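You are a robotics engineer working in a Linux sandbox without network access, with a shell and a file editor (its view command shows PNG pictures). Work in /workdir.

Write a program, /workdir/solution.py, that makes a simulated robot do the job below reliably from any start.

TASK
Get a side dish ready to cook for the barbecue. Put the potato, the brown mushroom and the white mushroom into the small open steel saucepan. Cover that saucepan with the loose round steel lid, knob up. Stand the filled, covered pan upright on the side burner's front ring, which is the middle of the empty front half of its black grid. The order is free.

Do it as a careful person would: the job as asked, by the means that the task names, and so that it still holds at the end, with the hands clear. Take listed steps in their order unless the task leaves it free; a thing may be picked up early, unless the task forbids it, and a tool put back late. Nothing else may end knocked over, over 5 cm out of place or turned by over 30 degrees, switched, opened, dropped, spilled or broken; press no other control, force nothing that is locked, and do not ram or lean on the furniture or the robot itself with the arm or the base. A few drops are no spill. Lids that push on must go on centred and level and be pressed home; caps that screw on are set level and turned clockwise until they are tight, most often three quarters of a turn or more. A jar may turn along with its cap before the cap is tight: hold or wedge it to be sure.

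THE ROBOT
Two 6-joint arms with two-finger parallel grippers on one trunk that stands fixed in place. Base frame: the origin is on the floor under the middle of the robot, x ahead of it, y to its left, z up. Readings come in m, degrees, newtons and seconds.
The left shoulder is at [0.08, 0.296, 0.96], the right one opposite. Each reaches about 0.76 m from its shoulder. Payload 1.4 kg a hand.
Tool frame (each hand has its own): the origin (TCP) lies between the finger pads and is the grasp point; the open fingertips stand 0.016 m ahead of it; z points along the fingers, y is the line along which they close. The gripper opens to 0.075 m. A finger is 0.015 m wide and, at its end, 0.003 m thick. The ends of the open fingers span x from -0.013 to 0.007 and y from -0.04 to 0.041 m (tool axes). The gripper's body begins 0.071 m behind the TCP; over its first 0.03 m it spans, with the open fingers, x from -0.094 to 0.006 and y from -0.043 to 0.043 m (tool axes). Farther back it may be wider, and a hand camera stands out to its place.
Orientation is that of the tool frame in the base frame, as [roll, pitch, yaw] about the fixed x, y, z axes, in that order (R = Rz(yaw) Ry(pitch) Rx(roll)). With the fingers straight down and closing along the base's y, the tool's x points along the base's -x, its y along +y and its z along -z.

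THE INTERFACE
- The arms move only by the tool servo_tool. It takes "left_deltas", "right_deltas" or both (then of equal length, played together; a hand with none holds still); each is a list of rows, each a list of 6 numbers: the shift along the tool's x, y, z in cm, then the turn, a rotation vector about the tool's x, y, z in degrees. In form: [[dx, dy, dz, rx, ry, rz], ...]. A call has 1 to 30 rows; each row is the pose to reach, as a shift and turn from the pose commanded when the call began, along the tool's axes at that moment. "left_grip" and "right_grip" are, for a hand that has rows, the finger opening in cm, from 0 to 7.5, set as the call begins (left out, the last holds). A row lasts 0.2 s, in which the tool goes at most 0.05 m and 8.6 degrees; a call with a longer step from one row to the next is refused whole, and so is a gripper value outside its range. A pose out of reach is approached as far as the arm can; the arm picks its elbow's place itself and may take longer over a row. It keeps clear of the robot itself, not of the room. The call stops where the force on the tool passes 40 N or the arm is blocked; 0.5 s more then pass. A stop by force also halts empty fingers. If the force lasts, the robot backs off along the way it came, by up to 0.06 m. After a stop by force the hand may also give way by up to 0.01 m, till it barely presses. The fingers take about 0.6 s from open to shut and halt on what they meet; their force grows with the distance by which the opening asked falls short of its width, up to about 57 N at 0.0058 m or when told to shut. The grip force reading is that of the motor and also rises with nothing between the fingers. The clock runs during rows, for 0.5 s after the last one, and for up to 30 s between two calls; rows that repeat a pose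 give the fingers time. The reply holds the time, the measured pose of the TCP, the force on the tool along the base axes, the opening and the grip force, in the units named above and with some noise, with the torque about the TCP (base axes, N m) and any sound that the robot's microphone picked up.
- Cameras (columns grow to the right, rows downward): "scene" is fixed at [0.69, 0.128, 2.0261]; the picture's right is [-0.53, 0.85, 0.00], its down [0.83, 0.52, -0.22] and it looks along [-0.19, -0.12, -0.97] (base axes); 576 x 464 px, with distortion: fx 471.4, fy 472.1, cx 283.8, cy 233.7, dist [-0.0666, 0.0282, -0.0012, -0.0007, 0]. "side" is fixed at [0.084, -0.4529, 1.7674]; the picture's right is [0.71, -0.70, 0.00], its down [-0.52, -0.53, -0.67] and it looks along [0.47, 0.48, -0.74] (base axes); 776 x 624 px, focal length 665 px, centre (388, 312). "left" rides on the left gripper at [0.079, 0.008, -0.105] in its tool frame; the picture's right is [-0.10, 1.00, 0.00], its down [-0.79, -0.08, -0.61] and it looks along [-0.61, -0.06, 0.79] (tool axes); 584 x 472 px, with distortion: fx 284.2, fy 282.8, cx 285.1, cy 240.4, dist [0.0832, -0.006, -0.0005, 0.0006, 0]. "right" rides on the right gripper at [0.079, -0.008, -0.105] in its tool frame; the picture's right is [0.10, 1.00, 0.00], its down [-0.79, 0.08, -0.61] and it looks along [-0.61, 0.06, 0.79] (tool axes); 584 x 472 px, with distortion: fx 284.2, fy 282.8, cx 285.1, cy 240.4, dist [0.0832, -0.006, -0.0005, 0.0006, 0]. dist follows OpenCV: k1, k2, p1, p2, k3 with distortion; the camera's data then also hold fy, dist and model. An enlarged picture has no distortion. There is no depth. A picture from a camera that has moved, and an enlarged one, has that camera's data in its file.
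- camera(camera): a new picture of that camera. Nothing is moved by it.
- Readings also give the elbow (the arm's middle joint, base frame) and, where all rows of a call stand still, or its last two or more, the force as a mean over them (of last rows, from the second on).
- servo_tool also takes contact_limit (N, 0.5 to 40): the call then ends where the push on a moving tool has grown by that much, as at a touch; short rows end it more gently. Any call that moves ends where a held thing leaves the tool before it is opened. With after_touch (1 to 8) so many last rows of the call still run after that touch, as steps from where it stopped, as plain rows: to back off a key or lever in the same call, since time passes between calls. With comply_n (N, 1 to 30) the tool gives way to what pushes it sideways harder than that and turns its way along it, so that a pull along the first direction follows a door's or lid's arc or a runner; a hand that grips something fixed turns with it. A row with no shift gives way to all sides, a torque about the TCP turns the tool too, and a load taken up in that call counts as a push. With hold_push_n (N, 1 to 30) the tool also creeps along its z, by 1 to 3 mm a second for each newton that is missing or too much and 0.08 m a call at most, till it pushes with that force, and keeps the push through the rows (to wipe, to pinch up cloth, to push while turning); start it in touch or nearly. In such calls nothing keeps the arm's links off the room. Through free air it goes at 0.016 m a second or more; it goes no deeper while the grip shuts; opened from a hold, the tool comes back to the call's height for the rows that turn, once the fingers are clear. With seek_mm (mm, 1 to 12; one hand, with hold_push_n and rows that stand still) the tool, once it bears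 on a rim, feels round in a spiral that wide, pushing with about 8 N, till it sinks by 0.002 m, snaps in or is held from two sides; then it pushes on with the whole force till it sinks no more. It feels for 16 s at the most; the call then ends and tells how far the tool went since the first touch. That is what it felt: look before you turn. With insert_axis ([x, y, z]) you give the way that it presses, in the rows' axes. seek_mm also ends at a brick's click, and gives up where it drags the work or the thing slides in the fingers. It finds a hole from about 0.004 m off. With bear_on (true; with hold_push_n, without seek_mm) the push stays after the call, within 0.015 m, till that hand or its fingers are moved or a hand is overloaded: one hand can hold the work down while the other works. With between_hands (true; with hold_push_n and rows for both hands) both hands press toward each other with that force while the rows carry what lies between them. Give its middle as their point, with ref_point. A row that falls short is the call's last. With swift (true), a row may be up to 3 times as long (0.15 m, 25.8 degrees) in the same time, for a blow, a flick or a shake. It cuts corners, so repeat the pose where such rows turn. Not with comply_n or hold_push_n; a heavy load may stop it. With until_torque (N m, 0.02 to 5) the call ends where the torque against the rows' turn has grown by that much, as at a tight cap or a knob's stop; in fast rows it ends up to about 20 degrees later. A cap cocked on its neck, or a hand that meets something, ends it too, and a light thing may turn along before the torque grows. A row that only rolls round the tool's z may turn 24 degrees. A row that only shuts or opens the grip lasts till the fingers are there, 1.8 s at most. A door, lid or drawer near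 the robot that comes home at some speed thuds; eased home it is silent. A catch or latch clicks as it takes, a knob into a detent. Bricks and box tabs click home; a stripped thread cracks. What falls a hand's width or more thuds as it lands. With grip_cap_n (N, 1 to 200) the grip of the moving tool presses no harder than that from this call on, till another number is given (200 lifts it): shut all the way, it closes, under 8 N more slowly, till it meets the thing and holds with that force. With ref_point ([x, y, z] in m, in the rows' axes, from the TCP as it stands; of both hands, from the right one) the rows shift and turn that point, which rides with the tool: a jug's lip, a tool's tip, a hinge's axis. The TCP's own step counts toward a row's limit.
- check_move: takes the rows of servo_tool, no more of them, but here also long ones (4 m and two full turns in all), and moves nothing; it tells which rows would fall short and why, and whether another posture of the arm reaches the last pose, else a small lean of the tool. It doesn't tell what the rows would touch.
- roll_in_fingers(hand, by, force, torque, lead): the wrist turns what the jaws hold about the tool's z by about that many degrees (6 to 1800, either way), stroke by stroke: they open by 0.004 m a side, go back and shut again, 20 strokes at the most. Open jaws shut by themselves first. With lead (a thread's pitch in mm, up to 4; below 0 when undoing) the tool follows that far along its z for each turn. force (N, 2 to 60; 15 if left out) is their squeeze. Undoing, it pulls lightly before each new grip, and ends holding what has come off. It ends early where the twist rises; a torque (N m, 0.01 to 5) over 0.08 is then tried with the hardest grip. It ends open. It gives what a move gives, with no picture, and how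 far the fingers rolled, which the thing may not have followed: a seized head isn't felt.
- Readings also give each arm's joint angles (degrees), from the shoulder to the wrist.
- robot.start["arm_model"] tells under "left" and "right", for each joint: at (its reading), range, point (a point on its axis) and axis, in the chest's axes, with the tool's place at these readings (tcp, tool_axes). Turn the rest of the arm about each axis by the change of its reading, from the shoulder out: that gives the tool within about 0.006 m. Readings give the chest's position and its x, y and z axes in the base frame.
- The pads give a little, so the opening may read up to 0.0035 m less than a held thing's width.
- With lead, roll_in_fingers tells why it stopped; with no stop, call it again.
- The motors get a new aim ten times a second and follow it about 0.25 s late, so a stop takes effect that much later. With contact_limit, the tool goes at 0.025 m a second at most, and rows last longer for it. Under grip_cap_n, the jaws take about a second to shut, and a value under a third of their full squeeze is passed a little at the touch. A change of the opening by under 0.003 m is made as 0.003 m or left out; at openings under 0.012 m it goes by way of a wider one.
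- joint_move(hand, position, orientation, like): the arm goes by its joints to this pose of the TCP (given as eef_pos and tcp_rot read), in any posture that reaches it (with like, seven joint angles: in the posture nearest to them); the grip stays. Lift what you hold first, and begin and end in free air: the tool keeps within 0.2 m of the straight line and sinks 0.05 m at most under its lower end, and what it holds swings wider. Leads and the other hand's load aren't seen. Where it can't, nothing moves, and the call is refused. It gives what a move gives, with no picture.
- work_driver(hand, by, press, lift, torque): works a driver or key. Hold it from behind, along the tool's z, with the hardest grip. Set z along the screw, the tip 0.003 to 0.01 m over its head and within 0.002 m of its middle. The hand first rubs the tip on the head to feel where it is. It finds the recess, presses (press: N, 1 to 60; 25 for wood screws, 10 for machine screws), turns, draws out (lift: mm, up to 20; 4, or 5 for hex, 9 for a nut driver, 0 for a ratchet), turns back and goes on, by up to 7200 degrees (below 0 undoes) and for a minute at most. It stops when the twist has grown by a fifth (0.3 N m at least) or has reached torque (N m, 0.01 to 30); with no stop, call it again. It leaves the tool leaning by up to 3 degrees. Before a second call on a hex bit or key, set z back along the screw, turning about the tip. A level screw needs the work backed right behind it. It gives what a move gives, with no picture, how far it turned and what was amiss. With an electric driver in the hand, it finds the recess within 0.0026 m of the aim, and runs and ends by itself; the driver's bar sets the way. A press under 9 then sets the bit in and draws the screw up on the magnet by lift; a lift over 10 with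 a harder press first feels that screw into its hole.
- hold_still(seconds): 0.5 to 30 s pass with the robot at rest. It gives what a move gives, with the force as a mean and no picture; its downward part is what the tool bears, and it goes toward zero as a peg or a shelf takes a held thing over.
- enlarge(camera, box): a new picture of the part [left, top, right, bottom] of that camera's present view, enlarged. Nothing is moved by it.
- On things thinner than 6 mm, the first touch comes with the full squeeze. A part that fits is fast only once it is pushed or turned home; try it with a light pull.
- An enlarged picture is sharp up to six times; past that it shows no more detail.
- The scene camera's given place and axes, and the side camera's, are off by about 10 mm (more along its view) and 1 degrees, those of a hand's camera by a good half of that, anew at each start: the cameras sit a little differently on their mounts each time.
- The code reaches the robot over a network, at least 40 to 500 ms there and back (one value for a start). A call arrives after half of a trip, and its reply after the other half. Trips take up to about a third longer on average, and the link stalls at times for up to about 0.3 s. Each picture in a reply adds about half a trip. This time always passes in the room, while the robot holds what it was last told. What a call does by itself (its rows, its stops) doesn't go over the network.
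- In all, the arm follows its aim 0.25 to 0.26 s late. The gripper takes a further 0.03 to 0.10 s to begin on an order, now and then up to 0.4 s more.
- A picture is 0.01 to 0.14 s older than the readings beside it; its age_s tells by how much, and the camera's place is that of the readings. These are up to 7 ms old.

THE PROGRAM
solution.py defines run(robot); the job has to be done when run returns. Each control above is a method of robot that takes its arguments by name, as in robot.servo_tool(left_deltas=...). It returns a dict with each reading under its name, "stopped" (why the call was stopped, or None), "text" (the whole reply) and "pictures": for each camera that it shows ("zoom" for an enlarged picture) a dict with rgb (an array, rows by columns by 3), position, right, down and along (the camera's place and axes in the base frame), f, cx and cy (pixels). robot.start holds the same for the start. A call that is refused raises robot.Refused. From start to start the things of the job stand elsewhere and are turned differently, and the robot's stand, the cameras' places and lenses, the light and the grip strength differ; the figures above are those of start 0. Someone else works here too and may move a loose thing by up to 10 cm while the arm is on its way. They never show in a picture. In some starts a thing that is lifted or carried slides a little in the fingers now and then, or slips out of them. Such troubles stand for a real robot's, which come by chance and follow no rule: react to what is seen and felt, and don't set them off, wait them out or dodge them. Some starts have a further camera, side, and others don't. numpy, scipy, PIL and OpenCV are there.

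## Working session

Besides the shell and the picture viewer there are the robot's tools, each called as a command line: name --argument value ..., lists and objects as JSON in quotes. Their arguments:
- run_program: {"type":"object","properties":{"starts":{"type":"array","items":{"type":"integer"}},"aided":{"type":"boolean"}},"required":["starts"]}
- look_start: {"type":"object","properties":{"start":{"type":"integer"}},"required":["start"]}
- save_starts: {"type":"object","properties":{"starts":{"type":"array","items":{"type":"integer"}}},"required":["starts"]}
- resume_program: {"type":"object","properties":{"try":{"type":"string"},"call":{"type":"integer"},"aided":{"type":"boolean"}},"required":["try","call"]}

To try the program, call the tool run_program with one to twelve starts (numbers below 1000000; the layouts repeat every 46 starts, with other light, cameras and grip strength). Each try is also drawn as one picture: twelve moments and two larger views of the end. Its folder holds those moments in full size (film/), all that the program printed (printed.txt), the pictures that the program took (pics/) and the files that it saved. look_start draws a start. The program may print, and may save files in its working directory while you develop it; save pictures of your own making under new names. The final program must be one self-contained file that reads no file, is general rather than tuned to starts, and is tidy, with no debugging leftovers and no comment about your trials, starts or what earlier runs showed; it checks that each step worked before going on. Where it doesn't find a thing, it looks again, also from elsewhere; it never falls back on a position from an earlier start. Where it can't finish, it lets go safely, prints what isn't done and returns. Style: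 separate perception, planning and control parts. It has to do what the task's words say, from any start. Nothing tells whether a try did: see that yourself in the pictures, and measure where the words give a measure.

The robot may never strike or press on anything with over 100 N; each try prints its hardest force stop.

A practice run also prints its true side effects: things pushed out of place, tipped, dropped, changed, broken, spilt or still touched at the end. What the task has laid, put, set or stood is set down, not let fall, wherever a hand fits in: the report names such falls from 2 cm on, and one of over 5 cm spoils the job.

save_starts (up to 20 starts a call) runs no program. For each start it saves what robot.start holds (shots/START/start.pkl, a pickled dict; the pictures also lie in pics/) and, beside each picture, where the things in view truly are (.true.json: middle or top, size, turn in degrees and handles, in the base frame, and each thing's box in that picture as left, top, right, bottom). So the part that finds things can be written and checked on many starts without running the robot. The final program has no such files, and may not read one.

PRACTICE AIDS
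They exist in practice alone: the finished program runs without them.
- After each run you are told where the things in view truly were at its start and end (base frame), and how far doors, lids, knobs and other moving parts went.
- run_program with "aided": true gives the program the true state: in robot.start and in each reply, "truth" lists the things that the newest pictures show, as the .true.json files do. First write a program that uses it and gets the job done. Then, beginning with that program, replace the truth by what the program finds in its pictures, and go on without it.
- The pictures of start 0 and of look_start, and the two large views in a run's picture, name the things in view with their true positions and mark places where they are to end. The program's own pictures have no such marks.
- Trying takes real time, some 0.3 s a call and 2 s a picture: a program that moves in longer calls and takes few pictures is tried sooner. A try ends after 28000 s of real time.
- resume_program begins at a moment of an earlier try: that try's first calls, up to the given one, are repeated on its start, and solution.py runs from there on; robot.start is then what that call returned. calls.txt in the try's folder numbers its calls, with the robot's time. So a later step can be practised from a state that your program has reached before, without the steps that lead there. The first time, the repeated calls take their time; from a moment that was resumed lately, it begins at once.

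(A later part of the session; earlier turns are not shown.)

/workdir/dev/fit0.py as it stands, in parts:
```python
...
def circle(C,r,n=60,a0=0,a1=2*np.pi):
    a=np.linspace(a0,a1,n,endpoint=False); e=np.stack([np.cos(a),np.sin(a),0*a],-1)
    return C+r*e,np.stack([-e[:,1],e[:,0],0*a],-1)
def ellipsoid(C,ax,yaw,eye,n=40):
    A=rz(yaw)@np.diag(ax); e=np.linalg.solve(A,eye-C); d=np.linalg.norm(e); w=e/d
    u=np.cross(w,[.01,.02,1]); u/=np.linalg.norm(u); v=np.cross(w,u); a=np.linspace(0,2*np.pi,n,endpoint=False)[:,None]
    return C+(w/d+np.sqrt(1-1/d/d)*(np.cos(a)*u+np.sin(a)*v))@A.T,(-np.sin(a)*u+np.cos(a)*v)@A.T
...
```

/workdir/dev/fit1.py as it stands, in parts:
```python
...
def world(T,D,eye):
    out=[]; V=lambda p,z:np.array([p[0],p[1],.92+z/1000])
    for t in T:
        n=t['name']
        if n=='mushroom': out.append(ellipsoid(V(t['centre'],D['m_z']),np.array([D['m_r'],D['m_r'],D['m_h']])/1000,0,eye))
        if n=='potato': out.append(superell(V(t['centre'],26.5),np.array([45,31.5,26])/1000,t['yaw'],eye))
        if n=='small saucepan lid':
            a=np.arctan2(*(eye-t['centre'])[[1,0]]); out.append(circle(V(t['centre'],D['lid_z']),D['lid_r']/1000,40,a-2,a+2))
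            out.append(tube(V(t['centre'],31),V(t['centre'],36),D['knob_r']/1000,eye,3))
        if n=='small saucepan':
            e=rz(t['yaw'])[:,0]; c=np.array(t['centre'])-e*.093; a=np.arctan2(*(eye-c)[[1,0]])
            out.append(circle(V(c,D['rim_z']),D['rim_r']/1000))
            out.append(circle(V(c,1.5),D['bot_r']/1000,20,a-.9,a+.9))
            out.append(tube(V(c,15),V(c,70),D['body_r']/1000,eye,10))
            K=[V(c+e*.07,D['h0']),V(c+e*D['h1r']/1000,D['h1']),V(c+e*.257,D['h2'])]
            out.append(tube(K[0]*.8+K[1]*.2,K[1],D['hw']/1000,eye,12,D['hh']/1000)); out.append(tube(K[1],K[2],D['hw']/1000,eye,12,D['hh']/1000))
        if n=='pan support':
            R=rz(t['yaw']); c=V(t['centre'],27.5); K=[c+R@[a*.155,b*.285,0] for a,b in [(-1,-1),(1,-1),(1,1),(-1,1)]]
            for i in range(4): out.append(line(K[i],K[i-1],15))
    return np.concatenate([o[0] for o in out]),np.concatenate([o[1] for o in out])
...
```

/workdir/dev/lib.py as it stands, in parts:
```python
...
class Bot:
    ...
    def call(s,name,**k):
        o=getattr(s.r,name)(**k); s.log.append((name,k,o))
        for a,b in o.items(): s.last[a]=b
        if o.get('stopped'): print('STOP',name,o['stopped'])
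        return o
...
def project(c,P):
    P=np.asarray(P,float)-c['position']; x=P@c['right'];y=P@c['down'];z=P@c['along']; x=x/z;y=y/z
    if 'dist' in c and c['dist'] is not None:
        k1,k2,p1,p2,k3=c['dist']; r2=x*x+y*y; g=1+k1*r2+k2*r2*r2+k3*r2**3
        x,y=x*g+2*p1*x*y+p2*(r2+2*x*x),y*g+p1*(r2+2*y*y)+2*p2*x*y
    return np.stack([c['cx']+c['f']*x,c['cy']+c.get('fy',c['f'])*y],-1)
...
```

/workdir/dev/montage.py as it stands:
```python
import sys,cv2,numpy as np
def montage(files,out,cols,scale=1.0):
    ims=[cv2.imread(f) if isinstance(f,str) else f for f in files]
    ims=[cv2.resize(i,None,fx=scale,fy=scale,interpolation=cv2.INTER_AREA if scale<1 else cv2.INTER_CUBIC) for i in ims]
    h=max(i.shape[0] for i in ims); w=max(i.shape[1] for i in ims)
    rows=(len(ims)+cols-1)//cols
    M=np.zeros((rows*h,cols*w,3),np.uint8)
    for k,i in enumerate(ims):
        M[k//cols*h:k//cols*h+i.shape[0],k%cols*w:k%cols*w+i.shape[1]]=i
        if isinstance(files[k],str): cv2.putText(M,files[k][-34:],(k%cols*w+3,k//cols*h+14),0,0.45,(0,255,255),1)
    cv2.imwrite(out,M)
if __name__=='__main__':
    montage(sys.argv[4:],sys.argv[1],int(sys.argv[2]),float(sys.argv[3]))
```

```bash
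cd /workdir
mkdir -p src; cat > src/a_geometry.py <<'E'
"""Fill a saucepan with a potato and two mushrooms, cover it, and stand it on the side burner.

The file has five parts: geometry, shapes, perception, planning and control; the job is at the end.
Lengths are in metres, angles in radians, and a pose is a 4 x 4 matrix in the robot's base frame.
"""
import copy

import cv2
import numpy as np
from scipy.spatial.transform import Rotation

MM = 1e-3
DEG = np.pi / 180
UP = np.array([0.0, 0.0, 1.0])
HANDS = ("left", "right")


class Trouble(Exception):
    """A step could not be done."""


# ----------------------------------------------------------------------------------------------
# Geometry and kinematics
# ----------------------------------------------------------------------------------------------

def norm(vectors):
    return np.sqrt(np.sum(np.square(vectors), axis=-1))


def unit(vectors):
    return vectors / (norm(vectors)[..., None] + 1e-12)


def wrap(angle):
    return (angle + np.pi) % (2 * np.pi) - np.pi


def shift(x, y, z):
    """Pose(s) that only translate."""
    offsets = np.stack(np.broadcast_arrays(x, y, z), axis=-1)
    pose = np.zeros(offsets.shape[:-1] + (4, 4)) + np.eye(4)
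    pose[..., :3, 3] = offsets
    return pose


def turn(axis, angle):
    """Pose(s) that only rotate about "x", "y" or "z"."""
    i, j = {"x": (1, 2), "y": (2, 0), "z": (0, 1)}[axis]
    pose = np.zeros(np.shape(angle) + (4, 4)) + np.eye(4)
    pose[..., i, i] = pose[..., j, j] = np.cos(angle)
    pose[..., j, i] = np.sin(angle)
    pose[..., i, j] = -np.sin(angle)
    return pose


def inverse(pose):
    return np.linalg.inv(pose)


def carry(pose, points):
    """Points (n, 3) as moved by one pose or by a stack of poses."""
    return points @ np.swapaxes(pose[..., :3, :3], -1, -2) + pose[..., None, :3, 3]


def nudged(pose, change):
    """The pose shifted by change[:3] and turned about its own origin by change[3:], in base axes."""
    result = pose.copy()
    result[:3, 3] += change[:3]
    result[:3, :3] = Rotation.from_rotvec(change[3:]).as_matrix() @ pose[:3, :3]
    return result


def change_between(start, end):
    """The change with which nudged() leads from start to end."""
    rotation = Rotation.from_matrix(end[:3, :3] @ start[:3, :3].T).as_rotvec()
    return np.concatenate([end[:3, 3] - start[:3, 3], rotation])


def raised(pose, height):
    return shift(0, 0, height) @ pose


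def heading(pose):
    return np.arctan2(pose[..., 1, 0], pose[..., 0, 0])


def lean(pose):
    return np.arccos(np.clip(pose[..., 2, 2], -1, 1))


def tool_turn(yaw, tilt, bank=0.0):
    """Fingers down, then tilted forward about the closing line, banked sideways and yawed."""
    return turn("z", yaw) @ turn("x", bank) @ turn("y", np.pi - tilt)


ARM_BASE = {"left": np.array([0.06, 0.3, 0.96]), "right": np.array([0.06, -0.3, 0.96])}
SHOULDER_OFFSET, UPPER_ARM, WRIST_LINK = 0.02, 0.264, 0.074
FOREARM = np.array([-0.06, 0.0, 0.245])
WRIST_TO_TCP = np.array([0.044, 0.0, 0.1662])
JOINT_LOW = np.array([-140, -60, 14, -88, -88, -118]) * DEG
JOINT_HIGH = np.array([140, 118, 175, 88, 88, 118]) * DEG


def link_frames(hand, joints):
    """The frame after each of the six joints, and the tool's frame."""
    q = np.moveaxis(joints, -1, 0)
    steps = [shift(*ARM_BASE[hand]) @ turn("z", q[0]), shift(SHOULDER_OFFSET, 0, 0) @ turn("y", q[1]),
             shift(0, 0, UPPER_ARM) @ turn("y", q[2]), shift(*FOREARM) @ turn("y", q[3]),
             shift(0, 0, WRIST_LINK) @ turn("x", -q[4]), turn("z", q[5]), shift(*WRIST_TO_TCP)]
    frames = steps[:1]
    for step in steps[1:]:
        frames.append(frames[-1] @ step)
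    return frames


def forward(hand, joints):
    return link_frames(hand, joints)[-1]


def solve_joints(hand, pose):
    """Elbow-up joint angles for tool pose(s), and the room (m) that is left to the arm's limits."""
    wrist = pose[..., :3, 3] - pose[..., :3, :3] @ WRIST_TO_TCP - ARM_BASE[hand]
    azimuth = np.arctan2(wrist[..., 1], wrist[..., 0])
    local = turn("z", -azimuth) @ pose
    pitch = (np.arctan2(local[..., 0, 2], local[..., 2, 2]) + 0.5 * np.pi) % (2 * np.pi) - 0.5 * np.pi
    out = norm(wrist[..., :2]) - SHOULDER_OFFSET - WRIST_LINK * np.sin(pitch)
    height = wrist[..., 2] - WRIST_LINK * np.cos(pitch)
    span, forearm = np.hypot(out, height), norm(FOREARM)
    bend = np.arccos(np.clip((span ** 2 - UPPER_ARM ** 2 - forearm ** 2) / (2 * UPPER_ARM * forearm), -1, 1))
    shoulder = np.arctan2(out, height) - np.arctan2(forearm * np.sin(bend), UPPER_ARM + forearm * np.cos(bend))
    elbow = bend - np.arctan2(FOREARM[0], FOREARM[2])
    joints = np.stack([azimuth, shoulder, elbow, pitch - shoulder - elbow,
                       np.arcsin(np.clip(local[..., 1, 2], -1, 1)),
                       np.arctan2(local[..., 1, 0], local[..., 1, 1])], axis=-1)
    to_limits = np.minimum(joints - JOINT_LOW, JOINT_HIGH - joints).min(axis=-1)
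    return joints, np.minimum(0.12 * to_limits, UPPER_ARM + forearm - span)
E
cat > src/b_shapes.py <<'E'


# ----------------------------------------------------------------------------------------------
# Shapes: the outline that a camera sees, and the distance that a hand must keep
# ----------------------------------------------------------------------------------------------

COUNTER = 0.92
ANY_EDGE, BROWN_INSIDE, DARK_INSIDE, BRIGHT_INSIDE = range(4)


def edge(points, tangents, outward, eye, cue):
    """Outline rows: a point, its outward normal across the line of sight, and the kind of edge."""
    normals = unit(np.cross(tangents, points - eye))
    normals *= np.where(np.sum(normals * outward, axis=-1) < 0, -1, 1)[:, None]
    return np.column_stack([points, normals, np.full(len(points), cue)])


def spokes(count, start=0.0, end=2 * np.pi):
    angles = start + (np.arange(count) + 0.5) / count * (end - start)
    return np.column_stack([np.cos(angles), np.sin(angles), np.zeros(count)])


def ring_points(radius, height, count):
    return radius * spokes(count) + height * UP


def line_points(corners, spacing):
    """Evenly spaced points along a broken line."""
    corners = np.asarray(corners, float)
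    along = np.concatenate([[0], np.cumsum(norm(np.diff(corners, axis=0)))])
    stops = np.linspace(0, along[-1], int(np.ceil(along[-1] / spacing)) + 1)
    return np.column_stack([np.interp(stops, along, corners[:, k]) for k in range(3)])


def ring_edge(radius, height, eye, count, cue=ANY_EDGE, facing=0.0, half_arc=np.pi):
    """A level circle about the z axis, or an arc of it that is centred `facing` from the eye's side."""
    middle = np.arctan2(eye[1], eye[0]) + facing
    rays = spokes(count, middle - half_arc, middle + half_arc)
    return edge(radius * rays + height * UP, np.cross(UP, rays), rays, eye, cue)


def line_edge(start, end, outward, eye, count, cue=ANY_EDGE):
    start, end = np.asarray(start, float), np.asarray(end, float)
    points = start + (np.arange(count)[:, None] + 0.5) / count * (end - start)
    return edge(points, end - start, outward, eye, cue)


def tube_edge(start, end, half_width, half_height, eye, count):
    """Both flanks of a tube with an oval section."""
    rows = line_edge(start, end, UP, eye, count)
    scale = np.array([half_height, half_width, half_height])
    flank = np.zeros_like(rows)
    flank[:, :3] = scale * unit(scale * rows[:, 3:6])
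    return np.vstack([rows + flank, rows * [1, 1, 1, -1, -1, -1, 1] - flank])


def convex_edge(surface, eye, count, cue):
    """The silhouette of a convex body that is given by dense surface points."""
    sight = unit(surface.mean(axis=0) - eye)
    across = unit(np.cross(sight, [0.3, 0.5, 0.1] + UP))
    rays = spokes(count)[:, :2] @ np.array([across, np.cross(sight, across)])
    flat = (surface - eye) / ((surface - eye) @ sight)[:, None]
    return edge(surface[np.argmax(flat @ rays.T, axis=0)], np.cross(sight, rays), rays, eye, cue)


def sphere_points(count):
    height = 1 - (2 * np.arange(count) + 1) / count
    angle = np.arange(count) * np.pi * (3 - np.sqrt(5))
    radius = np.sqrt(1 - height ** 2)
    return np.column_stack([radius * np.cos(angle), radius * np.sin(angle), height])


def box_distance(*excess):
    """Distance to a box or a cylinder, from how far a point lies beyond each pair of its faces."""
    outside = np.sqrt(sum(np.maximum(e, 0) ** 2 for e in excess))
    return outside + np.minimum(np.maximum.reduce(excess), 0)


def segment_distance(points, start, end):
    along = np.clip((points - start) @ (end - start) / np.sum((end - start) ** 2), 0, 1)
    return norm(points - start - along[..., None] * (end - start))


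class Thing:
    """A rigid thing. Subclasses give, in its own frame, local_outline, local_distance and a hull."""
    rest_height = 0.0

    def __init__(self, name, pose=None):
        self.name, self.pose = name, pose

    def at(self, pose):
        other = copy.copy(self)
        other.pose = pose
        return other

    def resting(self, x, y, yaw=0.0, floor=COUNTER):
        return self.at(shift(x, y, floor + self.rest_height) @ turn("z", yaw))

    @property
    def position(self):
        return self.pose[:3, 3]

    def to_local(self, points):
        return (points - self.position) @ self.pose[:3, :3]

    def distance(self, points):
        return self.local_distance(self.to_local(points))


class Vegetable(Thing):
    """A rounded body about its middle; a squareness over 2 makes it boxier than an ellipsoid."""

    def __init__(self, name, radii, squareness, rest_height, cue):
        super().__init__(name)
        self.radii, self.squareness = np.array(radii) * MM, squareness
        self.rest_height, self.cue = rest_height * MM, cue
        self.surface, self.hull = self.surface_points(2500), self.surface_points(70)

    def gauge(self, scaled):
        length, girth = np.abs(scaled[..., 0]), norm(scaled[..., 1:])
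        return (length ** self.squareness + girth ** self.squareness) ** (1 / self.squareness) + 1e-9

    def surface_points(self, count):
        rays = sphere_points(count)
        return rays / self.gauge(rays)[:, None] * self.radii

    def local_outline(self, eye):
        return convex_edge(self.surface, eye, 48, self.cue)

    def local_distance(self, points):
        scaled = points / self.radii
        gauge, girth = self.gauge(scaled), norm(scaled[..., 1:]) + 1e-9
        lengthwise = (np.abs(scaled[..., 0]) / gauge) ** (self.squareness - 1) / self.radii[0]
        crosswise = (girth / gauge) ** (self.squareness - 1) * norm(scaled[..., 1:] / self.radii[1:]) / girth
        return (gauge - 1) / (np.hypot(lengthwise, crosswise) + 1e-9)


class Pan(Thing):
    """The saucepan: its origin is under the middle of its base and its handle runs along x."""
    RIM, WALL, BORE, HEIGHT, FLOOR = 72 * MM, 69 * MM, 67 * MM, 86 * MM, 3 * MM
    HANDLE = np.array([[69, 0, 70], [150, 0, 108], [255, 0, 127]]) * MM
    HANDLE_WIDTH, HANDLE_THICKNESS = 16 * MM, 10 * MM
    hull = np.vstack([ring_points(WALL, 0, 20), ring_points(RIM, HEIGHT, 20), [[0, 0, HEIGHT + 0.04]],
                      line_points(HANDLE, 0.02)])

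    def local_outline(self, eye):
        root, bend, end = self.HANDLE
        section = self.HANDLE_WIDTH / 2, self.HANDLE_THICKNESS / 2
        rows = [ring_edge(self.RIM, self.HEIGHT - MM, eye, 64),
                tube_edge(0.8 * root + 0.2 * bend, bend, *section, eye, 8), tube_edge(bend, end, *section, eye, 10)]
        if norm(eye[:2]) > 0.6 * abs(eye[2]) + self.RIM:
            flank = np.arccos(self.WALL / norm(eye[:2]))
            rows.append(ring_edge(self.WALL - 3 * MM, 1.5 * MM, eye, 16, half_arc=0.7 * flank))
            for ray in spokes(2, -2 * flank, 2 * flank) @ turn("z", np.arctan2(eye[1], eye[0]))[:3, :3].T:
                rows.append(line_edge(self.WALL * ray + 0.012 * UP, self.WALL * ray + 0.075 * UP, ray, eye, 8))
        return np.vstack(rows)

    def body_distance(self, points):
        radius, height = norm(points[..., :2]), points[..., 2]
        wall = box_distance(np.abs(radius - (self.BORE + self.RIM) / 2) - (self.RIM - self.BORE) / 2,
                            np.abs(height - self.HEIGHT / 2) - self.HEIGHT / 2)
        return np.minimum(wall, box_distance(radius - self.WALL, np.abs(height) - self.FLOOR))

    def handle_distance(self, points):
        parts = [segment_distance(points, *self.HANDLE[k:k + 2]) for k in (0, 1)]
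        return np.minimum(*parts) - self.HANDLE_WIDTH / 2

    def local_distance(self, points):
        return np.minimum(self.body_distance(points), self.handle_distance(points))


class Lid(Thing):
    """The lid: its origin is under the middle of the flange on which it stands."""
    RIM, RIM_HEIGHT, FLANGE, DOME = 74 * MM, 5 * MM, 66 * MM, 18 * MM
    KNOB, KNOB_HEIGHT, KNOB_THICKNESS, STEM = 14 * MM, 34 * MM, 10 * MM, 6 * MM
    hull = np.vstack([ring_points(RIM, RIM_HEIGHT, 24), ring_points(FLANGE, 0, 24), [[0, 0, 0], [0, 0, 0.039]]])
    knob_surface = np.vstack([ring_points(14 * MM, 31 * MM, 40), ring_points(14 * MM, 36 * MM, 40),
                              ring_points(11.5 * MM, 38.5 * MM, 40), ring_points(11 * MM, 29 * MM, 40)])

    def local_outline(self, eye):
        hidden_by_dome = abs(eye[2]) < 0.4 * norm(eye[:2])
        return np.vstack([ring_edge(self.RIM, self.RIM_HEIGHT, eye, 56, half_arc=1.8 if hidden_by_dome else np.pi),
                          convex_edge(self.knob_surface, eye, 16, ANY_EDGE)])

    def dome_distance(self, points):
        radius, height = norm(points[..., :2]), points[..., 2]
        top = self.DOME - (self.DOME - self.RIM_HEIGHT - MM) * np.minimum(radius / self.RIM, 1) ** 2
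        return box_distance(radius - self.RIM, np.maximum(height - top, -height))

    def knob_distance(self, points):
        return box_distance(norm(points[..., :2]) - self.KNOB,
                            np.abs(points[..., 2] - self.KNOB_HEIGHT) - self.KNOB_THICKNESS / 2)

    def local_distance(self, points):
        return np.minimum(self.dome_distance(points), self.knob_distance(points))


class Burner(Thing):
    """The side burner: its origin is the middle of the grid's top and x runs to its back."""
    rest_height = 28 * MM
    LENGTH, WIDTH = 0.57, 0.31
    CROSS_BARS = np.linspace(-0.281, 0.281, 13)
    LONG_BARS = np.array([-0.151, -0.078, 0.078, 0.151])
    FRONT_RING = np.array([-0.172, -0.008, 0.0])

    def local_outline(self, eye):
        x, y = self.LENGTH / 2, self.WIDTH / 2
        return np.vstack([line_edge([-x, -y, 0], [-x, y, 0], [-1, 0, 0], eye, 12)]
                         + [line_edge([-x, s * y, 0], [0, s * y, 0], [0, s, 0], eye, 12) for s in (-1, 1)])

    def local_distance(self, points):
        """To the grid, to what cooks on its rear half, and to the grill that stands on its left."""
        x, y, z = np.moveaxis(points, -1, 0)
        grid = box_distance(np.abs(x) - self.LENGTH / 2, np.abs(y) - self.WIDTH / 2, z)
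        rear = box_distance(np.abs(x - 0.18) - 0.12, np.abs(y - 0.11) - 0.22, z - 0.16)
        return np.minimum(np.minimum(grid, rear), 0.27 - y)


def make_things():
    things = [Pan("saucepan"), Lid("lid"), Burner("side burner"),
              Vegetable("potato", (45, 31.5, 26.5), 2.6, 26.5, BROWN_INSIDE),
              Vegetable("brown mushroom", (24.7, 24.7, 18), 2.0, 26, BROWN_INSIDE),
              Vegetable("white mushroom", (24.7, 24.7, 18), 2.0, 26, ANY_EDGE)]
    return {thing.name: thing for thing in things}


class Gripper:
    """The hand in its tool frame. A finger's y is counted outward from its inner face."""
    WIDE = 0.075
    TIP = np.array([6.5, 0, 16]) * MM
    FRONT_RIDGE = np.array([[6.5, 2.5, 16], [6.5, 7.5, -11], [6.5, 23.5, -48], [6.5, 23.5, -62]]) * MM
    BACK_RIDGE = np.array([[-5, 0, 16], [-18, 0, 0], [-37, 0, -20], [-55, 0, -35], [-73, 0, -45],
                           [-92, 0, -50], [-92, 0, -66]]) * MM
    CAMERA = np.array([86, 0, -114]) * MM

    @classmethod
    def finger_points(cls):
        thickness = np.interp(-cls.BACK_RIDGE[:, 2], -cls.FRONT_RIDGE[:, 2], cls.FRONT_RIDGE[:, 1])
        outer_back = cls.BACK_RIDGE + thickness[:, None] * [0, 1, 0]
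        pad = np.array([[-5, 0, 16], [6.5, 0, 16], [6.5, 0, -45], [-10, 0, -30], [-3, 0, 8], [-25, 0, -25]]) * MM
        return np.vstack([line_points(cls.FRONT_RIDGE, 5 * MM), line_points(outer_back, 7 * MM),
                          line_points(cls.BACK_RIDGE[:4], 8 * MM), line_points(pad, 9 * MM),
                          line_points([cls.FRONT_RIDGE[2], outer_back[5]], 8 * MM)])

    @classmethod
    def balls(cls, opening):
        """Centres and radii of balls that outline fingers, body, camera stalk and wrist."""
        finger = cls.finger_points() + [0, opening / 2, 0]
        body = [line_points(np.array([[6, -43, z], [6, 43, z], [-92, 43, z], [-92, -43, z], [6, -43, z]]) * MM, 12 * MM)
                for z in (-60, -85)]
        parts = [(finger, 0), (finger * [1, -1, 1], 0), (np.vstack(body), 0),
                 (line_points([[-0.015, 0, -0.116], cls.CAMERA], 10 * MM), 10 * MM), (cls.CAMERA[None], 22 * MM),
                 (line_points([[-0.044, 0, -0.11], [-0.044, 0, -0.19]], 20 * MM), 32 * MM)]
        return np.vstack([p for p, _ in parts]), np.concatenate([np.full(len(p), r) for p, r in parts])

    @classmethod
    def finger_outline(cls, opening, eye):
        rows = []
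        for side in (-1, 1):
            front, back = ((ridge + [0, opening / 2, 0]) * [1, side, 1] for ridge in (cls.FRONT_RIDGE, cls.BACK_RIDGE))
            rows += [line_edge(front[k], front[k + 1], [0, side, 0], eye, 10, DARK_INSIDE) for k in (0, 1)]
            rows += [line_edge(back[k], back[k + 1], [0, -side, 0], eye, 5, DARK_INSIDE) for k in (0, 1, 2)]
            rows.append(line_edge(front[0], front[0] - [0, side * 2 * MM, 0], UP, eye, 3, DARK_INSIDE))
        return np.vstack(rows)

    @classmethod
    def convex_parts(cls, opening):
        finger = np.vstack([cls.FRONT_RIDGE, cls.BACK_RIDGE, cls.FRONT_RIDGE * [1, 0, 1],
                            [[-0.092, 0.0235, -0.05], [-0.092, 0.0235, -0.066]]]) + [0, opening / 2, 0]
        body = np.array([[x, y, z] for x in (6, -92) for y in (-45, 45) for z in (-56, -85)]) * MM
        return [finger, finger * [1, -1, 1], body]


def arm_balls(hand, joints):
    """Centres (..., n, 3) and radii of balls that outline the upper arm, the forearm and the wrist."""
    frames = link_frames(hand, joints)
    parts = [carry(frames[1], np.linspace(0, 1, 5)[:, None] * UPPER_ARM * UP),
             carry(frames[2], np.linspace(0.2, 1, 5)[:, None] * UP * FOREARM[2] + [FOREARM[0], 0, 0]),
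             carry(frames[4], np.array([[-0.055, 0, 0], [0, 0, 0]]))]
    centres = np.concatenate(parts, axis=-2)
    return centres, np.full(centres.shape[-2], 0.045)
E
cat > src/c_vision.py <<'E'


# ----------------------------------------------------------------------------------------------
# Perception: pictures and outline fitting
# ----------------------------------------------------------------------------------------------

class Picture:
    """A camera picture with two channels that light hardly changes: log brightness and brownness."""

    def __init__(self, data):
        self.pose = shift(*data["position"])
        self.pose[:3, :3] = Rotation.from_matrix(np.array([data[k] for k in ("right", "down", "along")]).T).as_matrix()
        self.focal = np.array([data["f"], data.get("fy") or data["f"]])
        self.centre = np.array([data["cx"], data["cy"]]) - 0.5
        self.distortion = data.get("dist")
        self.rgb = np.asarray(data["rgb"])
        self.size = np.array(self.rgb.shape[1::-1])
        smooth = cv2.GaussianBlur(self.rgb.astype(np.float32), (0, 0), 0.8) + 12
        self.channels = np.dstack([np.log(smooth.mean(axis=2)), np.log(smooth[..., 0] / smooth[..., 2])])
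        self.hidden = np.zeros(self.rgb.shape[:2], np.uint8)

    def pixels(self, seen):
        """Pixels of points that are given in the camera's frame."""
        flat = np.clip(seen[..., :2] / np.maximum(seen[..., 2:], 1e-3), -2, 2)
        if self.distortion is not None:
            k1, k2, p1, p2, k3 = self.distortion
            x, y = flat[..., 0], flat[..., 1]
            r2 = x * x + y * y
            gain = 1 + r2 * (k1 + r2 * (k2 + r2 * k3))
            flat = np.stack([x * gain + 2 * p1 * x * y + p2 * (r2 + 2 * x * x),
                             y * gain + p1 * (r2 + 2 * y * y) + 2 * p2 * x * y], axis=-1)
        return flat * self.focal + self.centre

    def project(self, points):
        return self.pixels((points - self.pose[:3, 3]) @ self.pose[:3, :3])

    def sample(self, image, pixels):
        pixels = pixels.astype(np.float32)
        return cv2.remap(image, pixels[..., 0], pixels[..., 1], cv2.INTER_LINEAR, borderMode=cv2.BORDER_REPLICATE)

    def shows(self, pixels):
        inside = np.all((pixels > 3) & (pixels < self.size - 4), axis=-1)
        x, y = np.moveaxis(np.clip(pixels, 0, self.size - 1).astype(int), -1, 0)
        return inside & (self.hidden[y, x] == 0)

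    def hide(self, pixels, margin):
        hull = cv2.convexHull(np.round(pixels).astype(np.int32))
        cv2.fillConvexPoly(self.hidden, hull, 1)
        cv2.polylines(self.hidden, [hull], True, 1, 2 * margin + 1)

    def nearest_edges(self, pixels, normals, cues, reach):
        """For each outline point the offset along its normal to the likeliest edge, and a trust in it."""
        offsets = np.arange(-reach - 1, reach + 1.01, 0.5)
        line = pixels[:, None] + normals[:, None] * offsets[:, None]
        tangents = normals[:, None, ::-1] * [1, -1]
        profile = np.mean([self.sample(self.channels, line + k * tangents) for k in (-1.5, 0, 1.5)], axis=0)
        strength = edge_strength(profile[:, 4:] - profile[:, :-4], cues[:, None])
        offsets, rows = offsets[2:-2], np.arange(len(pixels))
        peaks = (strength[:, 1:-1] >= strength[:, 2:]) & (strength[:, 1:-1] >= strength[:, :-2])
        merit = peaks * np.sqrt(np.minimum(strength[:, 1:-1], 0.4)) * np.exp(-0.7 * (offsets[1:-1] / reach) ** 2)
        best = np.argmax(merit, axis=1) + 1
        before, peak, after = (strength[rows, best + k] for k in (-1, 0, 1))
        fraction = np.clip((after - before) / (2 * (2 * peak - before - after) + 1e-6), -0.5, 0.5)
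        trust = np.clip((peak - 0.025) / 0.08, 0, 1) * (merit.max(axis=1) > 0)
        return offsets[best] + 0.5 * fraction, trust

    def likely_offsets(self, pixels, normals, cues, reach, count):
        """The few shifts of the whole outline, within reach, that put most of it onto edges."""
        blurred = cv2.GaussianBlur(self.channels, (0, 0), 1.5)
        slopes = [cv2.Sobel(blurred, -1, *axis) / 2 for axis in ((1, 0), (0, 1))]
        steps = np.arange(-(reach // 2), reach // 2 + 1) * 2
        grid = np.stack(np.meshgrid(steps, steps), axis=-1)
        score = np.zeros(grid.shape[:2], np.float32)
        for pixel, (nx, ny), cue in zip(pixels, normals, cues):
            gx, gy = (self.sample(slope, pixel + grid) for slope in slopes)
            across, along = edge_strength(gx * nx + gy * ny, cue), norm(gx * ny - gy * nx)
            score += self.shows(pixel + grid) * np.maximum(across - along, 0) / (across + along + 0.06)
        peaks = np.argwhere(score >= cv2.dilate(score, np.ones((5, 5))))
        peaks = peaks[np.argsort(-score[tuple(peaks.T)])[:count]]
        return grid[tuple(peaks.T)]


def edge_strength(step, cues):
    """How well a step in both channels, from inside to outside, suits each kind of edge."""
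    brighter, browner = step[..., 0], step[..., 1]
    kinds = [np.hypot(brighter, 1.5 * browner), -1.5 * browner, brighter, -brighter]
    return np.maximum(np.choose(np.asarray(cues, int), kinds), 0)


class OutlineFit:
    """Gauss-Newton fit of parameters with a Gaussian prior, so that outlines fall on a picture's edges.

    placing(parameters) gives each thing's pose in the camera's frame.
    """

    def __init__(self, picture, things, placing, mean, covariance):
        self.picture, self.things, self.placing = picture, things, placing
        self.mean, self.covariance, self.precision = mean, covariance, np.linalg.inv(covariance)

    def outlines(self, parameters):
        """Each thing's outline in its own frame, without the parts that other things cover."""
        placed = [thing.at(pose) for thing, pose in zip(self.things, self.placing(parameters))]
        outlines = []
        for thing in placed:
            rows = thing.local_outline(thing.to_local(np.zeros(3)))
            points = carry(thing.pose, rows[:, :3])
            sight = points[:, None] - unit(points)[:, None] * np.arange(0.004, 0.2, 0.004)[:, None]
            free = points[:, 2] > 0.04
            for other in placed:
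                if other is not thing and not isinstance(other, Burner):
                    free &= other.distance(sight).min(axis=1) > 1.5 * MM
            outlines.append(rows[free])
        return outlines

    def pixels(self, parameters, outlines):
        poses = self.placing(parameters)
        return self.picture.pixels(np.vstack([carry(pose, rows[:, :3]) for pose, rows in zip(poses, outlines)]))

    def linearise(self, parameters):
        """Pixels, their normals, edge kinds, owners and the pixels' derivative by the parameters."""
        outlines = self.outlines(parameters)
        pixels = self.pixels(parameters, outlines)
        normals = np.vstack([rows[:, 3:6] @ pose[:2, :3].T for pose, rows in zip(self.placing(parameters), outlines)])
        owners = np.repeat(np.arange(len(outlines)), [len(rows) for rows in outlines])
        slopes = np.stack([(self.pixels(parameters + step, outlines) - pixels) / 1e-5
                           for step in 1e-5 * np.eye(len(parameters))], axis=-1)
        return pixels, unit(normals), np.vstack(outlines)[:, 6], owners, slopes

    def refine(self, parameters, reaches):
        """Returns a score, the fitted parameters, their covariance and each thing's share on edges."""
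        for reach in reaches:
            pixels, normals, cues, owners, slopes = self.linearise(parameters)
            if len(pixels) == 0:
                return Fit(0.0, self.mean, self.covariance, np.zeros(len(self.things)), np.zeros(len(self.things)))
            offsets, trust = self.picture.nearest_edges(pixels, normals, cues, reach)
            shown = self.picture.shows(pixels)
            rows, step = np.einsum("nk,nkp->np", normals, slopes), np.zeros(len(parameters))
            tolerance = 0.4 + reach / 6
            for softness in (3, 2, 1, 1):
                weights = shown * trust / (1 + ((offsets - rows @ step) / (softness * tolerance)) ** 2)
                weights /= (2.5 * tolerance) ** 2
                precision = self.precision + rows.T * weights @ rows
                pull = rows.T @ (weights * offsets) + self.precision @ (self.mean - parameters)
                step = np.linalg.solve(precision, pull)
            parameters = parameters + step
        agreed = shown * trust * np.exp(-0.5 * ((offsets - rows @ step) / 1.2) ** 2)
        seen = np.bincount(owners, shown, len(self.things))
        surprise = (parameters - self.mean) @ self.precision @ (parameters - self.mean)
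        return Fit(agreed.sum() - surprise, parameters, np.linalg.inv(precision), seen,
                   np.bincount(owners, agreed, len(self.things)) / np.maximum(seen, 8))

    def search(self, tries=4):
        """The best fit from the prior's mean and from the likeliest shifts of the outlines."""
        pixels, normals, cues, _, slopes = self.linearise(self.mean)
        shown = self.picture.shows(pixels)
        starts = [self.mean]
        if shown.sum() >= 8:
            drift = slopes[shown].mean(axis=0)
            spread = drift @ self.covariance @ drift.T
            reach = int(np.clip(3.5 * np.sqrt(spread.diagonal().max()), 6, 120))
            gain = self.covariance @ drift.T @ np.linalg.inv(spread + 0.01 * np.eye(2))
            offsets = self.picture.likely_offsets(pixels[shown], normals[shown], cues[shown], reach, tries)
            starts += [self.mean + gain @ offset for offset in offsets]
        rough = max((self.refine(start, (10, 8, 6, 4)) for start in starts), key=lambda fit: fit.score)
        return self.refine(rough.parameters, (4, 3, 3))


class Fit:
    def __init__(self, score, parameters, covariance, seen, support):
        self.score, self.parameters, self.covariance = score, parameters, covariance
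        self.seen, self.support = seen, support


class Fingers(Thing):
    """The two fingers, as a thing whose outline the hand's own camera can fit."""

    def __init__(self, opening):
        super().__init__("fingers")
        self.opening = opening

    def local_outline(self, eye):
        return Gripper.finger_outline(self.opening, eye)
E
cat > dev/build.py <<'E'
import glob
open('/workdir/dev/sol.py','w').write(''.join(open(f).read() for f in sorted(glob.glob('/workdir/src/*.py'))))
E
cat > dev/fing1.py <<'E'
import sys,pickle; sys.path.insert(0,'/workdir/dev')
from sol import *
from montage import montage
from scipy.optimize import least_squares
np.set_printoptions(precision=2,suppress=True,linewidth=160)
def rd(d,h):
    T=shift(*d[h+'_eef_pos']); T[:3,:3]=Rotation.from_euler('xyz',d[h+'_tcp_rot'],degrees=True).as_matrix(); return T
V=[]
for s in range(36):
    d=pickle.load(open(f'shots/{s}/start.pkl','rb'))
    for h in HANDS:
        pic=Picture(d['pictures'][h]); M=inverse(rd(d,h))@pic.pose
        f=OutlineFit(pic,[Fingers(.075)],lambda x,M=M:[inverse(nudged(M,x))],np.zeros(6),np.diag(np.r_[[5*MM]*3,[.5*DEG]*3]**2))
        V.append([f,f.search(),M])
for it in range(4):
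    F0,B0=Gripper.FRONT_RIDGE.copy(),Gripper.BACK_RIDGE.copy()
    def setp(y):
        F,B=F0.copy(),B0.copy(); y=y*MM
        F[0,1]+=y[0];F[1,1:]+=y[1:3];F[2,1]+=y[3]; B[0,0]+=y[4];B[1:4,1]+=y[5:8]; Gripper.FRONT_RIDGE,Gripper.BACK_RIDGE=F,B
    data=[]
    for f,r,M in V:
        if r.support[0]<.5: continue
        px,n,c,o,sl=f.linearise(r.parameters); off,tr=f.picture.nearest_edges(px,n,c,4); J=np.einsum('nk,nkp->np',n,sl)
        G=[]
        for e in np.eye(8):
            setp(e*.1); G.append(((f.linearise(r.parameters)[0]-px)*n).sum(1)/.1)
        setp(np.zeros(8)); w=tr/(1+off**2/2)
        data.append((J,np.array(G).T,off,w,r.parameters,f.precision))
    H=np.eye(8)/25;g=np.zeros(8)
    for J,G,off,w,x,Pr in data:
        A=J.T*w@J+Pr*4;Bm=J.T*w@G;a=J.T@(w*off)-4*Pr@x
        H+=G.T*w@G-Bm.T@np.linalg.solve(A,Bm); g+=G.T@(w*off)-Bm.T@np.linalg.solve(A,a)
    y=np.linalg.solve(H,g); setp(y)
    for v in V: v[1]=v[0].search()
    X=np.array([v[1].parameters/np.r_[[MM]*3,[DEG]*3] for v in V]); S=np.array([v[1].support[0] for v in V])
    print(len(data),y,X.mean(0),X.std(0),np.sort(S)[[0,1,2,3,5,10,36]])
print(Gripper.FRONT_RIDGE*1000,Gripper.BACK_RIDGE*1000)
def draw(f,r):
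    im=(255*(f.picture.rgb[...,::-1]/255.)**.7).astype(np.uint8).copy()
    for u in f.linearise(r.parameters)[0]: cv2.circle(im,(int(round(u[0])),int(round(u[1]))),1,(0,255,0),-1)
    return im[160:440,40:560]
montage([draw(*V[i][:2]) for i in np.argsort(S)[[0,1,2,3,30,60]]],'/tmp/m1.png',3)
E
python3 dev/build.py; time python3 dev/fing1.py
```

```text
70 [ 0.37  0.29  0.1   0.02  1.78  0.25  1.67 -0.02] [ 0.3  -0.17  1.64  0.02  0.03 -0.01] [5.16 3.58 5.6  0.21 0.16 0.14] [0.44 0.54 0.61 0.69 0.71 0.74 0.86]
71 [ 0.01 -0.04  0.07 -0.05  0.24 -0.03  0.14  1.49] [ 0.4  -0.24  1.37  0.03  0.05 -0.01] [5.39 3.47 5.96 0.21 0.16 0.14] [0.55 0.64 0.72 0.74 0.75 0.77 0.88]
72 [ 0.02  0.01 -0.02  0.01  0.08  0.05 -0.06  1.73] [ 0.32 -0.17  1.44  0.02  0.05 -0.01] [5.2  3.59 5.67 0.21 0.16 0.15] [0.47 0.54 0.57 0.76 0.79 0.83 0.93]
71 [ 0.1   0.11 -0.06  0.09  0.37  0.1   0.04  0.5 ] [ 0.55 -0.17  1.12  0.02  0.03 -0.01] [5.22 3.58 5.75 0.2  0.16 0.16] [0.47 0.56 0.67 0.78 0.79 0.84 0.94]
[[  6.5    2.99  16.  ]
 [  6.5    7.87 -10.9 ]
 [  6.5   23.57 -48.  ]
 [  6.5   23.5  -62.  ]] [[ -2.52   0.    16.  ]
 [-18.     0.36   0.  ]
 [-37.     1.79 -20.  ]
 [-55.     3.7  -35.  ]
 [-73.     0.   -45.  ]
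 [-92.     0.   -50.  ]
 [-92.     0.   -66.  ]]
real	0m45.056s
user	0m43.335s
sys	0m0.723s
```

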